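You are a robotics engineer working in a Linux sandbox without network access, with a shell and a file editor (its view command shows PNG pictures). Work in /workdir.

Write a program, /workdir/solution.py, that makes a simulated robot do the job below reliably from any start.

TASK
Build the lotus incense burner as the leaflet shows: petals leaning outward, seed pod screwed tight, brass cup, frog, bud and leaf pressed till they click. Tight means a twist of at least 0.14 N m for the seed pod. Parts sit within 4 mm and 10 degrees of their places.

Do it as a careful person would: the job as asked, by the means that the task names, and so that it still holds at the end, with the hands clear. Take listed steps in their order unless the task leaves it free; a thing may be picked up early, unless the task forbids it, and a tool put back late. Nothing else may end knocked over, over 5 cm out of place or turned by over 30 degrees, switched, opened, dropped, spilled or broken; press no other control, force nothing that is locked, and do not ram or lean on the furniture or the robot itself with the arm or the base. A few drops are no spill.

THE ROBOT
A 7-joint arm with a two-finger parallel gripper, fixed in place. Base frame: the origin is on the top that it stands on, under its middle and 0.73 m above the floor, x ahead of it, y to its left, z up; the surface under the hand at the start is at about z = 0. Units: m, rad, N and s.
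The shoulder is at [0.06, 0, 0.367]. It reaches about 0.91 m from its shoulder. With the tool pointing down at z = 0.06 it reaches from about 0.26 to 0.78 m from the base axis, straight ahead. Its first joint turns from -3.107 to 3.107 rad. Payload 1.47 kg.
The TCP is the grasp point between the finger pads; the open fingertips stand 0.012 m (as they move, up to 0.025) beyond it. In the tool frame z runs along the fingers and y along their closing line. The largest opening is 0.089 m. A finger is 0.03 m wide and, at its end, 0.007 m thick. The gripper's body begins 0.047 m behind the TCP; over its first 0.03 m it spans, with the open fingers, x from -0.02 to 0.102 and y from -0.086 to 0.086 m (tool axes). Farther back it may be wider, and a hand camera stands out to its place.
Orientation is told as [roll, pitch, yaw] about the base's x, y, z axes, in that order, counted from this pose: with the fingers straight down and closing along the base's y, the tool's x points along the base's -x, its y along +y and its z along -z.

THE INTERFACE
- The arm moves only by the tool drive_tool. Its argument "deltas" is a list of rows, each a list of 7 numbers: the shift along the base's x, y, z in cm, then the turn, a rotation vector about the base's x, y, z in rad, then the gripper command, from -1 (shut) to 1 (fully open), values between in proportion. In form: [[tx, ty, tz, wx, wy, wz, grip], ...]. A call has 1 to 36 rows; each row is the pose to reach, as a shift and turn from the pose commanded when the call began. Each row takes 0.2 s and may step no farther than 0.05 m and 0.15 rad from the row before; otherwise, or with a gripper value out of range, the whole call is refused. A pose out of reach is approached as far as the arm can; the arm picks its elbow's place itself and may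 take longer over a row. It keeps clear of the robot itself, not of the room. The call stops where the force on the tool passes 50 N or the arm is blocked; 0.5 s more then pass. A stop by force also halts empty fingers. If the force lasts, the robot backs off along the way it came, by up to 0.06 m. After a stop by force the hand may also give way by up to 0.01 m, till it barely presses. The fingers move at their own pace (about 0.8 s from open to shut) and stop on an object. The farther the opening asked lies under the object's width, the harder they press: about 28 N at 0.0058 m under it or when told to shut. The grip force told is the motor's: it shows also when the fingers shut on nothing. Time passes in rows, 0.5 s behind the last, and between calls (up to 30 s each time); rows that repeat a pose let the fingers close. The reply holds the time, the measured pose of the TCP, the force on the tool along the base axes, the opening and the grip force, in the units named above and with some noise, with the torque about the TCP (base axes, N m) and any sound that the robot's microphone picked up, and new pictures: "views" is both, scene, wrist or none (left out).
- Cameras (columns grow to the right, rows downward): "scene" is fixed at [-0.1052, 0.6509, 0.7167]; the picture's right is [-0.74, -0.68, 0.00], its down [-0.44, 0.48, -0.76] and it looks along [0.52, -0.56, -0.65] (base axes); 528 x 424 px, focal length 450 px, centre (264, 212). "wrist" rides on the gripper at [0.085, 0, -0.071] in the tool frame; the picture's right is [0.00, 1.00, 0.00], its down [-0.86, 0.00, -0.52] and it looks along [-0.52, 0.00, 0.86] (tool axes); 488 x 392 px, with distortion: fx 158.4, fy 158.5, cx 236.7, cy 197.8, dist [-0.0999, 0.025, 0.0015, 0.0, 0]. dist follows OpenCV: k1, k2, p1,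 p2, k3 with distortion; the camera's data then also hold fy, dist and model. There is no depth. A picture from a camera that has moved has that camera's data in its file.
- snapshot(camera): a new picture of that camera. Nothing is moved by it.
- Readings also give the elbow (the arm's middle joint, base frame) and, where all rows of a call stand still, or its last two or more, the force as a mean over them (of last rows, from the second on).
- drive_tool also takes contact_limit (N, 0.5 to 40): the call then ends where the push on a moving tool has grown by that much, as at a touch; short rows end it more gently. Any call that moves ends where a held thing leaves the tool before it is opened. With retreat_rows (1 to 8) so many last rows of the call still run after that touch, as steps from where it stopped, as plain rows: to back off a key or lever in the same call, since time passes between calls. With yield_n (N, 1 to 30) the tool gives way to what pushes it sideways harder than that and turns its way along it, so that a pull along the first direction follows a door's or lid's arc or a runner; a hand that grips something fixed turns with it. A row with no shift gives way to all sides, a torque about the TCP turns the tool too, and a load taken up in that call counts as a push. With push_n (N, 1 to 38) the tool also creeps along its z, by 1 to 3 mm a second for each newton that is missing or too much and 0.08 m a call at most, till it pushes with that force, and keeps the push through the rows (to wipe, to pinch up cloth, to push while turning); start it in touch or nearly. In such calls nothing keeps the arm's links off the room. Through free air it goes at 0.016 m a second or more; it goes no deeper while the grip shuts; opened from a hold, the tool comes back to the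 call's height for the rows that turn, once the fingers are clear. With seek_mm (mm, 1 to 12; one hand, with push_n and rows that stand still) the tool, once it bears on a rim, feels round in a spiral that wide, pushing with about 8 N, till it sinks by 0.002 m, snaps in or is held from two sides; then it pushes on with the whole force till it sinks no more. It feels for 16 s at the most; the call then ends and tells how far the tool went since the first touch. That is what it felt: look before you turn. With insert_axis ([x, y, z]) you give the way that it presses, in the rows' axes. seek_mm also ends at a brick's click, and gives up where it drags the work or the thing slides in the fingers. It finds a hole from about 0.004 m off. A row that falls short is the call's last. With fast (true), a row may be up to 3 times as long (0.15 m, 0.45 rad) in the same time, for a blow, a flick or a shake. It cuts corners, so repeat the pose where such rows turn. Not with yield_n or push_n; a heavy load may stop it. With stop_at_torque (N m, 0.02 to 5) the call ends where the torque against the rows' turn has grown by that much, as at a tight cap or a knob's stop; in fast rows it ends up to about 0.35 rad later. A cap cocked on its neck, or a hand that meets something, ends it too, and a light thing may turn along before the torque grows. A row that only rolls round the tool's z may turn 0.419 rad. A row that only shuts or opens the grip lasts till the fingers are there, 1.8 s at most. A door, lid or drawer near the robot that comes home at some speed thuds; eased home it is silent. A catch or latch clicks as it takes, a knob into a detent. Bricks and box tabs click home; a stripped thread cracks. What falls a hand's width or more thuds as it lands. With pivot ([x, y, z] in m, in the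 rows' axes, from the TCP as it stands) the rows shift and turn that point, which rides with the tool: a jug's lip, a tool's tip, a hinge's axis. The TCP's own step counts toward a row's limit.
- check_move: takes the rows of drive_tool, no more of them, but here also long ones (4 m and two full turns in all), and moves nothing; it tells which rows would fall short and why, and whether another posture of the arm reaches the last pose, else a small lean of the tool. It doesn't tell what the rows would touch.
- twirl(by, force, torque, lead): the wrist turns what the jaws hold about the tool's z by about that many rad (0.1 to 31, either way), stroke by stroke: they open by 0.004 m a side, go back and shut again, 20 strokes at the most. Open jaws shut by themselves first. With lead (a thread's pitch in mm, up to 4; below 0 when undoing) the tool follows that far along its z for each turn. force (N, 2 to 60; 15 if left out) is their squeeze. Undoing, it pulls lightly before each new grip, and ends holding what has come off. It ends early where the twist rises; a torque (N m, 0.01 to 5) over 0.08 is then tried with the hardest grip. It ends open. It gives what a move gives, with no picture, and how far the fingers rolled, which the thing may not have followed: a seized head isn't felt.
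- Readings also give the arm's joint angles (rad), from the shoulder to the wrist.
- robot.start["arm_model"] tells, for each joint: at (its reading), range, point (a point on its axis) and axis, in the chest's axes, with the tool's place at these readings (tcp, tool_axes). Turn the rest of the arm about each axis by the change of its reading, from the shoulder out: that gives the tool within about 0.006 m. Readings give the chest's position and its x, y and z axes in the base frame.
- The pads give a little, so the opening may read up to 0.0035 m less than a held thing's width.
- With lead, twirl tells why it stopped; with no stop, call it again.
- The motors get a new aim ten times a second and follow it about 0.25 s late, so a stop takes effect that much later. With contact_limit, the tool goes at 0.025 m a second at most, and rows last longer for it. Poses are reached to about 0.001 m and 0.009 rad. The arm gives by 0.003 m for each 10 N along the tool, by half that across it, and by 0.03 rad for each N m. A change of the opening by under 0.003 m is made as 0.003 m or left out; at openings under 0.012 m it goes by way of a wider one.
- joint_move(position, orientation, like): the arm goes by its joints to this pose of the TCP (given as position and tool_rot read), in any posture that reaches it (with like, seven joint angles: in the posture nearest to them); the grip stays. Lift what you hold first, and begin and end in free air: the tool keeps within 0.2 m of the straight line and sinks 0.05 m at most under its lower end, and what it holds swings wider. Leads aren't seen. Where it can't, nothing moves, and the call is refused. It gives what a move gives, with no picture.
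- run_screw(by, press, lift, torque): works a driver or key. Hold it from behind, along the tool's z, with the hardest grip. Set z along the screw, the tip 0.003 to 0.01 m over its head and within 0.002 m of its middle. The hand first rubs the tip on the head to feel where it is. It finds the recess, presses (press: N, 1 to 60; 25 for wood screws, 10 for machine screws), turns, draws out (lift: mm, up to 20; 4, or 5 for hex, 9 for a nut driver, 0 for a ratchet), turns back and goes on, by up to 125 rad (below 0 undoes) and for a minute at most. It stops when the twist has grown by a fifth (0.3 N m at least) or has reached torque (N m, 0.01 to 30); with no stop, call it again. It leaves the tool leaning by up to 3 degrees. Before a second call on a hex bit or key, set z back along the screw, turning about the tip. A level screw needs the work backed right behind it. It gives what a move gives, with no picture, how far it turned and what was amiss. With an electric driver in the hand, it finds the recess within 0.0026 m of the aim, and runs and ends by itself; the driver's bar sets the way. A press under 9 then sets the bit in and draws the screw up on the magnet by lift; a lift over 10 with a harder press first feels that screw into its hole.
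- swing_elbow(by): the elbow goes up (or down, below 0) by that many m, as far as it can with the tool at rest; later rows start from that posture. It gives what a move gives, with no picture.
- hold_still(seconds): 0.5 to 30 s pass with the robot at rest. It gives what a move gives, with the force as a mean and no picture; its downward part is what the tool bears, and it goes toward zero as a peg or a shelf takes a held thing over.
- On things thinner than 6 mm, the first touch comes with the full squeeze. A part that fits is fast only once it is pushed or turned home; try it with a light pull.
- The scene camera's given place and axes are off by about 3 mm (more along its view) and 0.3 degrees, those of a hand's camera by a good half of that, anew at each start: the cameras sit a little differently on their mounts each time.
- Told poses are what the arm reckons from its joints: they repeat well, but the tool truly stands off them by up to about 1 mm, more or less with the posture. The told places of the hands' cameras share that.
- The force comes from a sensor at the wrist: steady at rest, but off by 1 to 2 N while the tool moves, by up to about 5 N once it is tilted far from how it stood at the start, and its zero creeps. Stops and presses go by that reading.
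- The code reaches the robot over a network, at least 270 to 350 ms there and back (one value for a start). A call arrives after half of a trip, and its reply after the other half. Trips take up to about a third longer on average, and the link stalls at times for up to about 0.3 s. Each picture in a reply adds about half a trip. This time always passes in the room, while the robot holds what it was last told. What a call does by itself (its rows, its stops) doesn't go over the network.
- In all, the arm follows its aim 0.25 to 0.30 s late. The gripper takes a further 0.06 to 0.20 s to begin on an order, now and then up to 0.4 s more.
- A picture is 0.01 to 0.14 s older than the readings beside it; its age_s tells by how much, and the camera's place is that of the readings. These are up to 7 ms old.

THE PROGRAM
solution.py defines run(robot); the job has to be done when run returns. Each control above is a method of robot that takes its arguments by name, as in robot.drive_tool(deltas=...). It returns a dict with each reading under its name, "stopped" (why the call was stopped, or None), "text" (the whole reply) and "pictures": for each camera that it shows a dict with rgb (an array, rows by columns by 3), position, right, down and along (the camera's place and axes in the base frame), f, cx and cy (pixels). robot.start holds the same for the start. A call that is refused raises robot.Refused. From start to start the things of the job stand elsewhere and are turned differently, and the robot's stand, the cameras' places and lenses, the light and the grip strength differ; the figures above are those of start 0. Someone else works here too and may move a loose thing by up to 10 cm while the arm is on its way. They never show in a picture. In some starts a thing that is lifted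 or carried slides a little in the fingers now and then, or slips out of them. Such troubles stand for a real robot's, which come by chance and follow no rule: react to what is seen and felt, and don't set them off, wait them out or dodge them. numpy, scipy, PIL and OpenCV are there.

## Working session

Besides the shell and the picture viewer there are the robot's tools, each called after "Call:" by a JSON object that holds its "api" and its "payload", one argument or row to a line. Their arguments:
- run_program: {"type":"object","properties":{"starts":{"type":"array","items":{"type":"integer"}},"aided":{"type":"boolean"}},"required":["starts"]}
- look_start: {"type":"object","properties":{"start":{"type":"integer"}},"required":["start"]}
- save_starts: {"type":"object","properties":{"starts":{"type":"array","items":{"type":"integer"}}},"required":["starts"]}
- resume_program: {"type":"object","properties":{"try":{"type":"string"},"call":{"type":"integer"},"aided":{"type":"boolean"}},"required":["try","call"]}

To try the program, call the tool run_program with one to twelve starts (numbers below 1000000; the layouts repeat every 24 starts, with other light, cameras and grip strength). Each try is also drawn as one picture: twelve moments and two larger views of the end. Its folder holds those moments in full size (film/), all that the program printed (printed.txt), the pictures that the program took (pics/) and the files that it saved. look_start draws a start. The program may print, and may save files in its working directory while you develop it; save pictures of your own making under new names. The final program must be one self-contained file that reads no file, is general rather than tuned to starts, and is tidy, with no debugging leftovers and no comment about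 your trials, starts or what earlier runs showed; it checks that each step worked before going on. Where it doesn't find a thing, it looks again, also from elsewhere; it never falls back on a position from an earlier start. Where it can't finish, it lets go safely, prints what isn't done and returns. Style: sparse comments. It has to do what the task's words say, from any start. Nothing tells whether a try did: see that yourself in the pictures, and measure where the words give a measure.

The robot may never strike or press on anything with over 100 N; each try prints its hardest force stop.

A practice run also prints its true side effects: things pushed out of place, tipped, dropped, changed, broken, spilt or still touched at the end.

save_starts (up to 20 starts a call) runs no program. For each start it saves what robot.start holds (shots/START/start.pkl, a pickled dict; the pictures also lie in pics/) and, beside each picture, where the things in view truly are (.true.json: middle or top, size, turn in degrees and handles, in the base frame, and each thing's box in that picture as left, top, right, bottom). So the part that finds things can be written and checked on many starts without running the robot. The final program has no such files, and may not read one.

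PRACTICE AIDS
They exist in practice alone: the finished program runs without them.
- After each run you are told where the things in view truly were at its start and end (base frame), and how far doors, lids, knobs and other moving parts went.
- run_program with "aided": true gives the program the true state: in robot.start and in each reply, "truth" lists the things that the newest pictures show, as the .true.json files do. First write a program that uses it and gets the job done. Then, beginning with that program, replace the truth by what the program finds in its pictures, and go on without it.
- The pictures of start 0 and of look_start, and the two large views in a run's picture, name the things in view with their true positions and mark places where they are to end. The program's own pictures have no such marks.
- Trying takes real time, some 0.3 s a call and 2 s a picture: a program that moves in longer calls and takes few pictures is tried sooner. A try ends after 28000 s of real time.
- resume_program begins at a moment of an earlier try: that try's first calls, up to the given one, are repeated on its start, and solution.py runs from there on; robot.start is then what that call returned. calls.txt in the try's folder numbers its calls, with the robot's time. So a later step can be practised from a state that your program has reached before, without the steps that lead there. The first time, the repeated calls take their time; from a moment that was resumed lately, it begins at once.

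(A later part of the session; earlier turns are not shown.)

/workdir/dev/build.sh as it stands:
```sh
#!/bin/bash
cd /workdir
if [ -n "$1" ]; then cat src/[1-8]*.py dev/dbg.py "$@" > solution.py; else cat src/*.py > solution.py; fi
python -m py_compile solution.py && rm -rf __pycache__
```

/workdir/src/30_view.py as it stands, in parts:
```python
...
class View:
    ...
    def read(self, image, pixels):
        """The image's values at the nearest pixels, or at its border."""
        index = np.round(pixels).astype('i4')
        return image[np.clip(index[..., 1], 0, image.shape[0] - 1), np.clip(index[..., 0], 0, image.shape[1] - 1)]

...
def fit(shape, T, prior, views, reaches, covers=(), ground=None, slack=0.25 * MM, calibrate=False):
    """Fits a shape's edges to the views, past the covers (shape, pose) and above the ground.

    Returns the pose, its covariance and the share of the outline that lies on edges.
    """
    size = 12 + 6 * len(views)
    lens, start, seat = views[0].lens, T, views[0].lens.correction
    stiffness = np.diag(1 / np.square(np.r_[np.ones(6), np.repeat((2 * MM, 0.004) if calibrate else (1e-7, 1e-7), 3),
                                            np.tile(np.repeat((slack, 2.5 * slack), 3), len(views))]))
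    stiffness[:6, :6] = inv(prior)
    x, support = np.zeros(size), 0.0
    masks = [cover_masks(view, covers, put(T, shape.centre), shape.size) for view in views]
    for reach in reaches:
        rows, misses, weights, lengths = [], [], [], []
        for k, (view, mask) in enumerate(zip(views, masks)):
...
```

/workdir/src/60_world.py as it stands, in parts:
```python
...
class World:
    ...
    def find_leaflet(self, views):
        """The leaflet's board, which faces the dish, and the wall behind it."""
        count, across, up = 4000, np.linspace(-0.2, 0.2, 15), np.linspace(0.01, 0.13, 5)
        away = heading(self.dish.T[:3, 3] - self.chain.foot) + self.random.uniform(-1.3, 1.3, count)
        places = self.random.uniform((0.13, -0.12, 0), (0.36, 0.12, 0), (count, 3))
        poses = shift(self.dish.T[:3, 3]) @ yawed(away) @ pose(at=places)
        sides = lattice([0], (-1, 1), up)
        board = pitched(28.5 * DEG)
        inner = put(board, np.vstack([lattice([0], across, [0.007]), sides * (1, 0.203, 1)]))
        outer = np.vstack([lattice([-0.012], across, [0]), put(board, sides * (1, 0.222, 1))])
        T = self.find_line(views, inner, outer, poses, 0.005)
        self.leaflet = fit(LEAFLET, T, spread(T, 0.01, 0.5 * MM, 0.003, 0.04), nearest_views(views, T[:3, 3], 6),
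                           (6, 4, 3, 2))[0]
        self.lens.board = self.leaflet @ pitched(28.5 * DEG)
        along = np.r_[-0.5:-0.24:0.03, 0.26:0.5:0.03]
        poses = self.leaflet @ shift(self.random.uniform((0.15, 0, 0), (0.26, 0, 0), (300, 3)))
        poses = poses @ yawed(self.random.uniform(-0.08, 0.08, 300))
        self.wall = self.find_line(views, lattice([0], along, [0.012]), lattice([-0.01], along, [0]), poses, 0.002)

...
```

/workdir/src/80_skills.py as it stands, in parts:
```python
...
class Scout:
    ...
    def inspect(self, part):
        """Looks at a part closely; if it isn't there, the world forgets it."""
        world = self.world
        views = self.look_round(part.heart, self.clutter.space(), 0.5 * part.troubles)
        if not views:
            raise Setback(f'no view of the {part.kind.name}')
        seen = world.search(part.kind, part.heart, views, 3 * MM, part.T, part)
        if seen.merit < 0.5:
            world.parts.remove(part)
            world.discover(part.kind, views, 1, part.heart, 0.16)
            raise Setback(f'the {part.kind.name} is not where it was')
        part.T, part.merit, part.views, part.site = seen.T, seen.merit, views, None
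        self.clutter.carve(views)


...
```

```bash
cd /workdir; python - <<'E'
s=open('src/60_world.py').read()
s=s.replace("        count, across, up = 4000,","        self.lens.board = None\n        count, across, up = 4000,")
open('src/60_world.py','w').write(s)
s=open('src/30_view.py').read()
s=s.replace("    size = 12 + 6 * len(views)\n","    if not views:\n        return T, prior, 0.0\n    size = 12 + 6 * len(views)\n")
open('src/30_view.py','w').write(s)
E
dev/build.sh dev/e_peck.py
```

```text
(no output)
```

Call:
{"api": "run_program", "payload": {
  "starts": [30]
}}

```text
start 30: the program ran to its end; ended at 419 s after 216 calls; force stops 0; side effects: none; picture: runs/016_start30/film.png
truly, at the start (base frame, m): lotus leaf dish middle [0.294, -0.191, 0.028], turned -139.0 degrees; small pink petal middle [0.106, -0.265, 0.039], turned -45.0 degrees; small pink petal middle [-0.132, -0.22, 0.005], turned -62.0 degrees; small pink petal middle [0.281, -0.573, 0.005], turned -76.0 degrees; small pink petal middle [0.011, -0.525, 0.005], turned -168.0 degrees; small pink petal middle [0.17, -0.484, 0.005], turned 172.0 degrees; large white petal middle [0.521, 0.078, 0.037], turned -44.0 degrees; large white petal middle [0.235, 0.122, 0.006], turned -162.0 degrees; large white petal middle [0.418, -0.029, 0.037], turned -44.0 degrees; large white petal middle [0.397, 0.2, 0.006], turned 100.0 degrees; large white petal middle [0.498, -0.054, 0.037], turned -44.0 degrees; incense cone middle [-0.08, -0.315, 0.017], turned -174.0 degrees; seed pod middle [0.199, -0.371, 0.041], turned 45.0 degrees; brass incense cup middle [-0.092, -0.422, 0.01], turned -13.0 degrees; lotus bud middle [0.118, -0.45, 0.066], turned -135.0 degrees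; lotus leaf middle [0.604, -0.092, 0.015], turned 173.0 degrees
truly, at the end (base frame, m): lotus leaf dish middle [0.294, -0.191, 0.028], turned -139.0 degrees; small pink petal middle [0.329, -0.199, 0.06], turned -13.0 degrees; small pink petal middle [-0.132, -0.22, 0.005], turned -62.0 degrees; small pink petal middle [0.281, -0.573, 0.005], turned -76.0 degrees; small pink petal middle [0.011, -0.525, 0.005], turned -168.0 degrees; small pink petal middle [0.17, -0.484, 0.005], turned 172.0 degrees; large white petal middle [0.336, -0.24, 0.044], turned -49.0 degrees; large white petal middle [0.235, 0.122, 0.006], turned -162.0 degrees; large white petal middle [0.418, -0.029, 0.037], turned -44.0 degrees; large white petal middle [0.397, 0.2, 0.006], turned 100.0 degrees; large white petal middle [0.498, -0.054, 0.037], turned -44.0 degrees; incense cone middle [-0.08, -0.315, 0.017], turned -174.0 degrees; seed pod middle [0.199, -0.37, 0.041], turned 45.0 degrees; brass incense cup middle [-0.092, -0.422, 0.01], turned -13.0 degrees; lotus bud middle [0.118, -0.45, 0.066], turned -136.0 degrees; lotus leaf middle [0.604, -0.092, 0.015], turned 173.0 degrees
022 grip [17.12 -0.   33.89] [ 18.82  -0.   179.01]
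w 0.0336 hold in tool [-7.42  1.39 16.35]
0.08 0.5 0.91 dish [ 0.57  0.27 -0.3 ] tab [-0.92 -0.94 67.22] [0.15 0.05 1.79] in tool [-7.35  1.38 49.19]
0.038 0.52 0.94 dish [0.07 0.26 0.2 ] tab [-0.53  0.31 24.96] [ 0.55 -0.1   0.13] in tool [-7.27  0.99 49.13]
0.017 0.45 0.87 dish [ 0.01 -0.24 -0.01] tab [0.34 0.28 4.1 ] [-0.24 -0.12 -0.37] in tool [-7.23  0.96 49.32]
(0, 0) at [0.13 0.05 0.38] [-0.18  0.05 -7.82] F [-0.31  0.44  0.4 ] - tab [-0.44 -0.14 -5.1 ] [-0.23  0.43  0.11]
(0, 0) at [-0.04 -0.1   0.08] [-0.12  0.27 -7.32] F [ 0.04 -0.19  0.2 ] - tab [-0.53 -0.04 -4.63] [-0.28  0.53  0.07]
(0.3, 0) at [-0.02  0.22  0.28] [-0.1   0.17 -7.72] F [ 0.02 -0.1   0.3 ] - tab [-0.43 -0.1  -4.95] [-0.27  0.7   0.08]
(-0.3, 0) at [ 0.11  0.14 -0.12] [-0.14 -0.56 -8.72] F [-0.31  0.44  0.4 ] - tab [-0.43 -0.35 -5.55] [-0.05  0.74  0.08]
(0, 0.3) at [-0.26 -0.04  0.18] [-0.02  0.29 -8.12] F [-0.02  0.1   0.3 ] - tab [-0.38  0.4  -4.99] [-0.15  0.81  0.13]
(0, -0.3) at [-0.01  0.63 -0.22] [-0.04 -0.53 -5.52] F [-0.13  0.58 -0.1 ] S tab [-0.32 -0.29 -2.51] [-0.01  0.81  0.1 ]
(0.6, 0) at [ 0.2   0.16 -0.12] [ 0.45 -0.   -5.22] F [-0.46 -0.21 -0.  ] S tab [-0.19  0.47 -2.09] [0.38 1.3  0.13]
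(-0.6, 0) at [ 0.28  0.28 -0.22] [-0.1   0.17 -7.52] F [ 0.3  -0.85 -0.1 ] - tab [-0.63  0.44 -4.13] [0.3  1.27 0.14]
(0, 0.6) at [ 0.27  1.21 -0.22] [ 0.48  0.31 -4.92] F [-0.05 -0.22  0.1 ] S tab [-0.11  0.64 -1.95] [0.33 1.32 0.12]
(0, -0.6) at [-0.48  0.01  0.08] [-0.56 -0.04 -8.02] F [0.29 0.07 0.  ] - tab [-0.75 -0.05 -4.8 ] [-0.07  1.04  0.12]
(1, 0) at [ 0.57  0.35 -0.02] [-0.05  0.4  -5.42] F [ 0.19 -0.37  0.  ] S tab [-0.21  0.44 -2.2 ] [-0.06  1.14  0.07]
(-1, 0) at [ 0.17  0.77 -0.02] [-0.1   0.17 -7.62] F [-0.02  0.1   0.1 ] - tab [-0.78  0.21 -4.42] [0.07 1.75 0.08]
(0, 1) at [0.68 0.79 0.08] [ 1.06  1.37 -3.82] F [ 0.04 -0.19  0.2 ] S tab [ 0.32  1.33 -0.52] [0.19 1.78 0.09]
(0, -1) at [-0.1  -0.73 -0.02] [ 0.12 -0.79 -4.72] F [0.11 0.85 0.7 ] S tab [-0.2  -0.57 -1.74] [0.13 0.99 0.04]
(1.5, 0) at [ 1.04 -0.36  0.28] [ 0.52 -0.29 -4.42] F [-0.37 -0.19  0.3 ] S tab [ 0.31  0.03 -1.27] [0.47 1.37 0.08]
(0, 1.5) at [ 0.66  1.3  -0.22] [ 0.81  1.11 -3.72] F [ 0.05 -1.11  0.7 ] S tab [ 0.26  1.4  -0.56] [0.44 1.37 0.12]
(0, 0) at [-0.23  0.27  0.38] [-0.44  0.3  -7.62] F [ 0.02 -0.1   0.1 ] - tab [-0.4   0.38 -4.49] [-0.01  1.    0.16]
end p [0.3344, -0.1999, 0.0755] F [0.1, 0.0, 0.5] T [-0.01, 0.0, 0.0] w 0.0336 []
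```

```bash
cd /workdir; head -26 runs/016_start30/printed.txt | cut -c1-190
```

```text
survey 60.0 51 2 ['se91/1', 'bu73/3', 'le73/74', 'fr77/1', 'pi89/70', 'pi88/69', 'pi91/69', 'pi83/68', 'pi67/2', 'wh93/51', 'wh88/51', 'wh92/1', 'wh90/0', 'wh88/1', 'br79/1', 'in84/1']
white petal cost 0.7855971891423987 tilt 1.8083601966376592 grip [15.58 -0.   34.48] [ 28.16   0.   177.78]
w 0.0447 hold in tool [ 4.1   1.24 13.11]
0.08 0.44 0.84 dish [ 0.37 -0.74 -0.19] tab [-0.16 -0.45 66.61] [ 0.73 -0.24  1.26] in tool [ 0.21  1.17 50.49]
0.038 0.39 0.83 dish [ 0.1  -0.45  0.4 ] tab [-0.27 -0.13 24.77] [-0.28 -0.07  0.32] in tool [ 0.08  1.62 50.53]
0.017 0.38 0.72 dish [-0.16 -0.08  0.01] tab [-0.38  0.44  3.82] [ 0.11 -0.25 -0.59] in tool [ 0.31  1.55 50.75]
(0, 0) at [-0.2  -0.   -0.01] [-0.1  -0.21 -7.81] F [ 0.08 -0.07  0.  ] - tab [ 0.54 -0.41 -6.  ] [-0.4   0.02  0.03]
(0, 0) at [-0.13 -0.07 -0.21] [-0.18 -0.14 -8.41] F [-0.14 -0.01  0.1 ] - tab [ 0.45 -0.43 -6.26] [-0.5   0.14  0.  ]
(0.3, 0) at [-0.33 -0.29  0.19] [ 0.24 -0.12 -7.8 ] F [-0.23  0.34  0.3 ] - tab [ 0.95 -0.4  -5.56] [-0.56  0.02 -0.15]
(-0.3, 0) at [ 0.23 -0.12 -0.2 ] [-0.25 -0.22 -7.61] F [ 0.43 -0.11  0.4 ] - tab [-0.04 -0.43 -5.07] [-0.75  0.77 -0.33]
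(0, 0.3) at [-0.33 -0.15 -0.21] [-0.21  0.42 -8.21] F [ 0.01 -0.14  0.2 ] - tab [ 0.17  0.21 -5.64] [-0.86  0.5  -0.29]
(0, -0.3) at [-0.03 -0.42 -0.41] [-0.25 -0.08 -7.81] F [-0.15  0.13  0.5 ] - tab [ 0.5  -0.44 -5.45] [-0.89  0.05 -0.38]
(0.6, 0) at [ 0.83 -0.64 -0.7 ] [ 0.23  0.17 -8.21] F [-1.02  0.36  0.3 ] - tab [ 1.04 -0.26 -5.7 ] [-0.76  0.33 -0.24]
(-0.6, 0) at [-1.04 -0.2  -0.31] [-0.32 -0.15 -8.11] F [-0.14 -0.01  0.2 ] - tab [ 0.76 -0.32 -5.95] [-0.7  -0.29 -0.13]
(0, 0.6) at [-0.29  0.21 -0.51] [ 0.19  0.59 -4.71] F [-0.15  0.13  0.1 ] S tab [ 0.64  0.47 -1.94] [-0.52  0.56 -0.08]
(0, -0.6) at [-0.66 -0.53 -0.01] [-0.31 -0.29 -7.31] F [-0.01  0.14  0.1 ] - tab [ 0.29 -0.45 -4.97] [-0.66  0.13 -0.13]
(1, 0) at [ 0.6 -0.3  0.6] [ 0.32 -0.18 -6.4 ] F [-0.56 -0.04 -0.  ] S tab [ 0.39 -0.43 -3.59] [-0.52  0.74 -0.01]
(-1, 0) at [-0.34 -0.01  0.79] [-0.62  0.11 -7.71] F [-0.08  0.21 -0.1 ] - tab [ 0.38 -0.07 -5.13] [-0.74  0.07 -0.25]
(0, 1) at [0.73 0.91 0.2 ] [ 0.19  0.73 -6.11] F [-0.45 -0.67  0.1 ] S tab [ 0.47  0.39 -2.99] [-0.31  0.49 -0.34]
(0, -1) at [ 0.3  -1.24  0.7 ] [-0.08 -0.63 -4.51] F [-0.31  0.41 -0.1 ] S tab [ 0.79 -0.45 -1.5 ] [-0.    0.28 -0.38]
(1.5, 0) at [ 1.9  -0.79  0.2 ] [ 2.07  0.   -2.  ] F [0.13 0.15 0.7 ] S tab [2.76 0.01 0.65] [-0.34  0.27  0.2 ]
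(0, 1.5) at [-0.52  1.61  0.19] [-0.76  1.02 -2.11] F [ 0.08 -0.21  0.4 ] S tab [0.25 1.15 0.1 ] [ 0.11 -0.07 -0.35]
(0, 0) at [ 0.4   0.53 -0.4 ] [ 0.15  0.23 -4.81] F [-0.22  0.06 -0.1 ] S tab [ 0.59  0.04 -1.87] [-0.37  0.63  0.14]
end p [0.3342, -0.2375, 0.0635] F [-0.1, 0.4, 0.7] T [0.01, -0.01, 0.0] w 0.0447 ["stopped in row 21: the force on the tool changed by as much as was asked; the commanded pose now lies on th
pink petal cost 0.6109091066922905 tilt 2.7803157586339022 grip [17.12 -0.   33.89] [ 18.82  -0.   179.01]
w 0.0336 hold in tool [-7.42  1.39 16.35]
```

View /workdir/runs/016_start30/o.png

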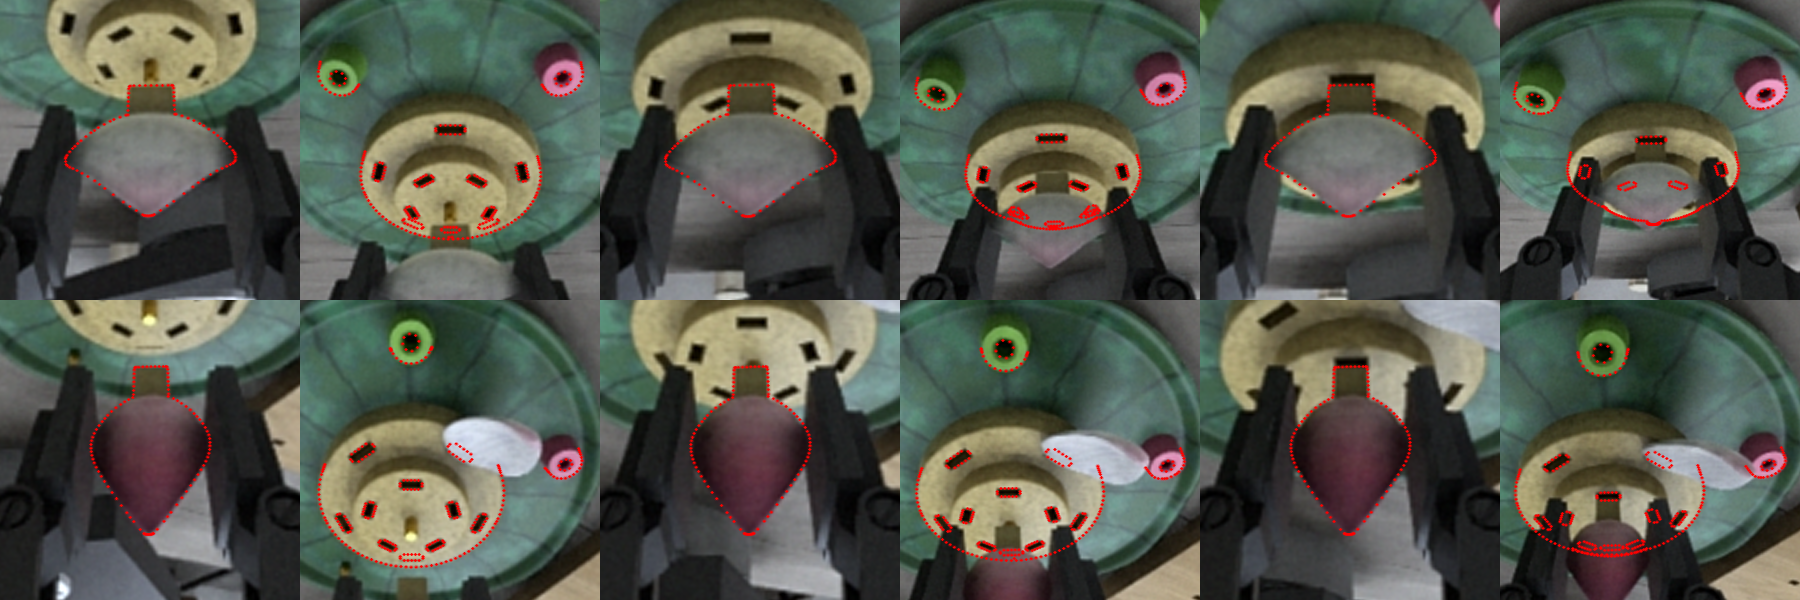

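```bash
cd /workdir
grep -h -i "heard\|twirl\|stopped" runs/011*/printed.txt | cut -c1-420 | head -12
```

```text
touch p [0.3381, 0.1838, 0.0964] F [-3.0, -0.6, 0.0] T [-0.12, -0.01, 0.01] w 0.0367 27.4 ["stopped in row 14: the force on the tool changed by as much as was asked; the commanded pose now lies on the row's line, as far along as the tool got"]
twirl p [0.3382, 0.1835, 0.0934] F [-0.1, 0.1, -0.1] T [-0.01, -0.01, 0.0] w 0.0552 0.1 ['fingers rolled: 12.008', 'strokes: 6']
twirl p [0.3383, 0.1839, 0.0917] F [-0.1, 0.1, 0.0] T [-0.02, -0.02, 0.0] w 0.0548 0.2 ['fingers rolled: 5.725', 'strokes: 4', 'stopped: the twist at the wrist rose to the torque asked for']
stopped: the twist at the wrist rose to the torque asked for
touch p [0.3391, 0.1844, 0.1189] F [-0.6, 0.2, 0.1] T [-0.06, -0.05, 0.0] w 0.0176 28.0 ["stopped in row 6: the force on the tool changed by as much as was asked; the commanded pose now lies on the row's line, as far along as the tool got"]
touch p [0.2512, 0.177, 0.0399] F [-1.3, -0.1, -0.4] T [-0.07, -0.02, 0.0] w 0.034 28.1 ["stopped in row 15: the force on the tool changed by as much as was asked; the commanded pose now lies on the row's line, as far along as the tool got"]
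  push p [0.2507, 0.1767, 0.0387] F [-3.7, -3.0, 16.3] T [-0.11, 0.02, 0.0] w 0.034 27.8 ['heard: snap']
touch p [0.42, 0.1347, 0.1348] F [-0.6, 0.3, 0.2] T [-0.06, -0.08, 0.0] w 0.0256 28.1 ["stopped in row 10: the force on the tool changed by as much as was asked; the commanded pose now lies on the row's line, as far along as the tool got"]
touch p [0.3399, 0.1843, 0.1355] F [-0.3, 0.1, 0.1] T [-0.02, -0.05, 0.01] w 0.0115 28.1 ["stopped in row 4: the force on the tool changed by as much as was asked; the commanded pose now lies on the row's line, as far along as the tool got"]
```

View /workdir/view/leaflet.png

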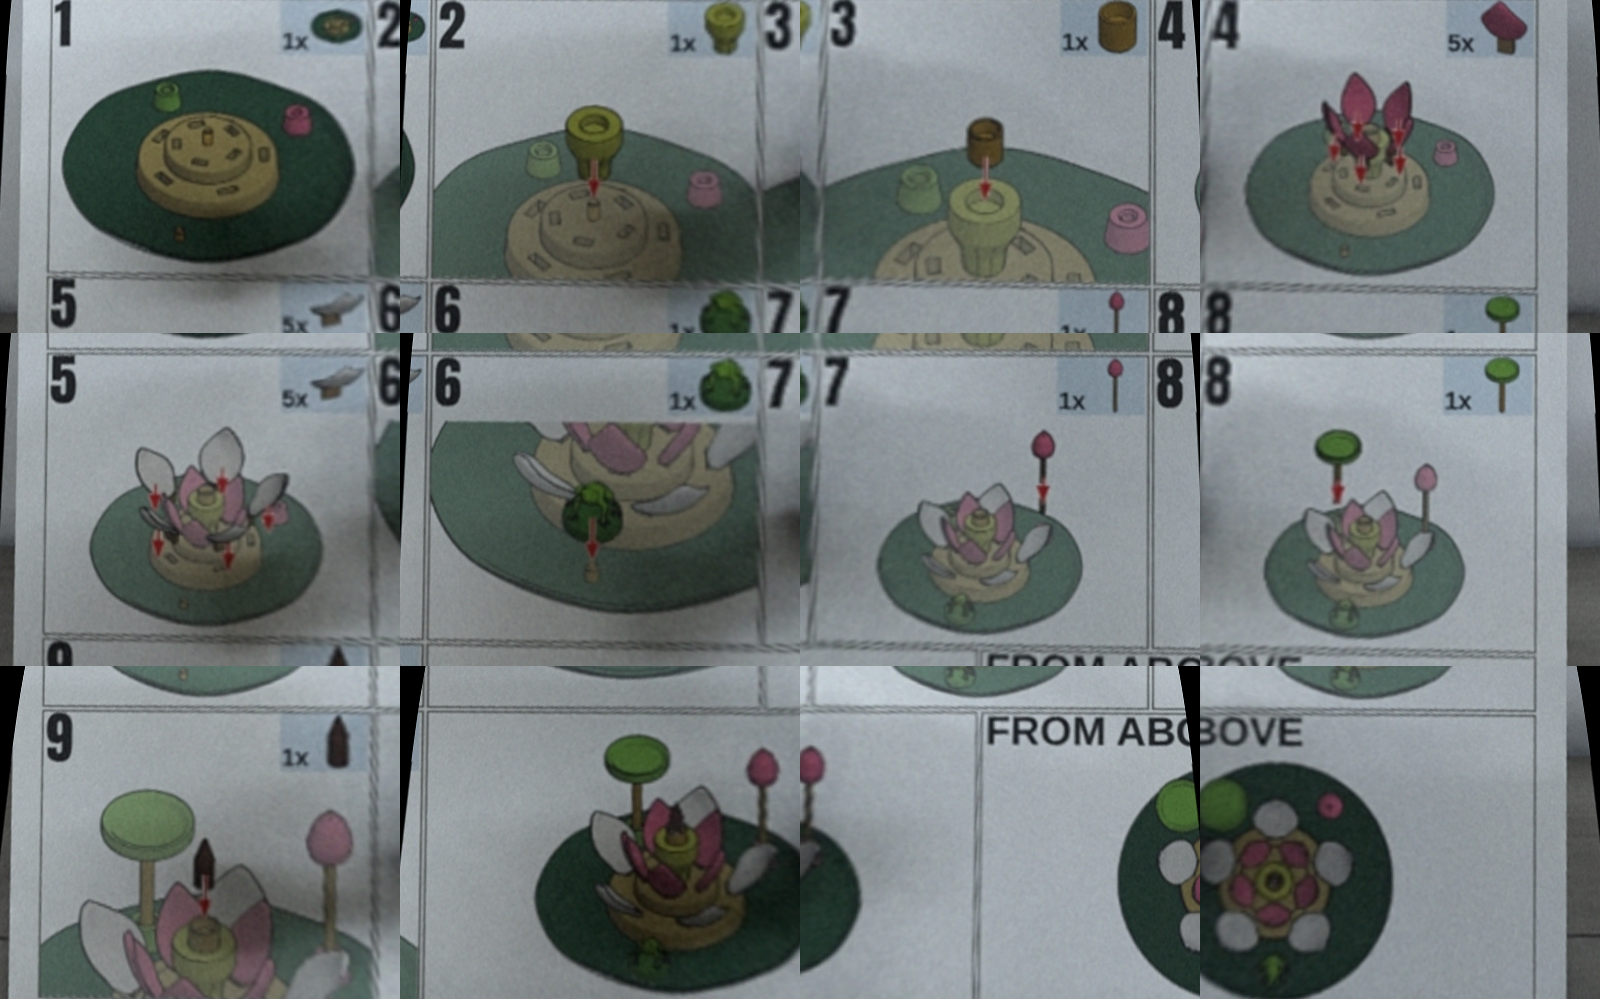

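```bash
cd /workdir; grep -i -A9 "^cup\|^brass" runs/011*/printed.txt | cut -c1-150 | head -30; grep -n -i "cup" runs/011*/solution.py | cut -c1-220
```

```text
135:    pick('cup',(0.458,-0.05),0.0255+0.011,0.03,np.pi*1.25)
136:    place('cup',D,0.0365+0.086,0.0365+0.07,np.pi)
137:    press('cup',10); leave('cup',0.03)
```

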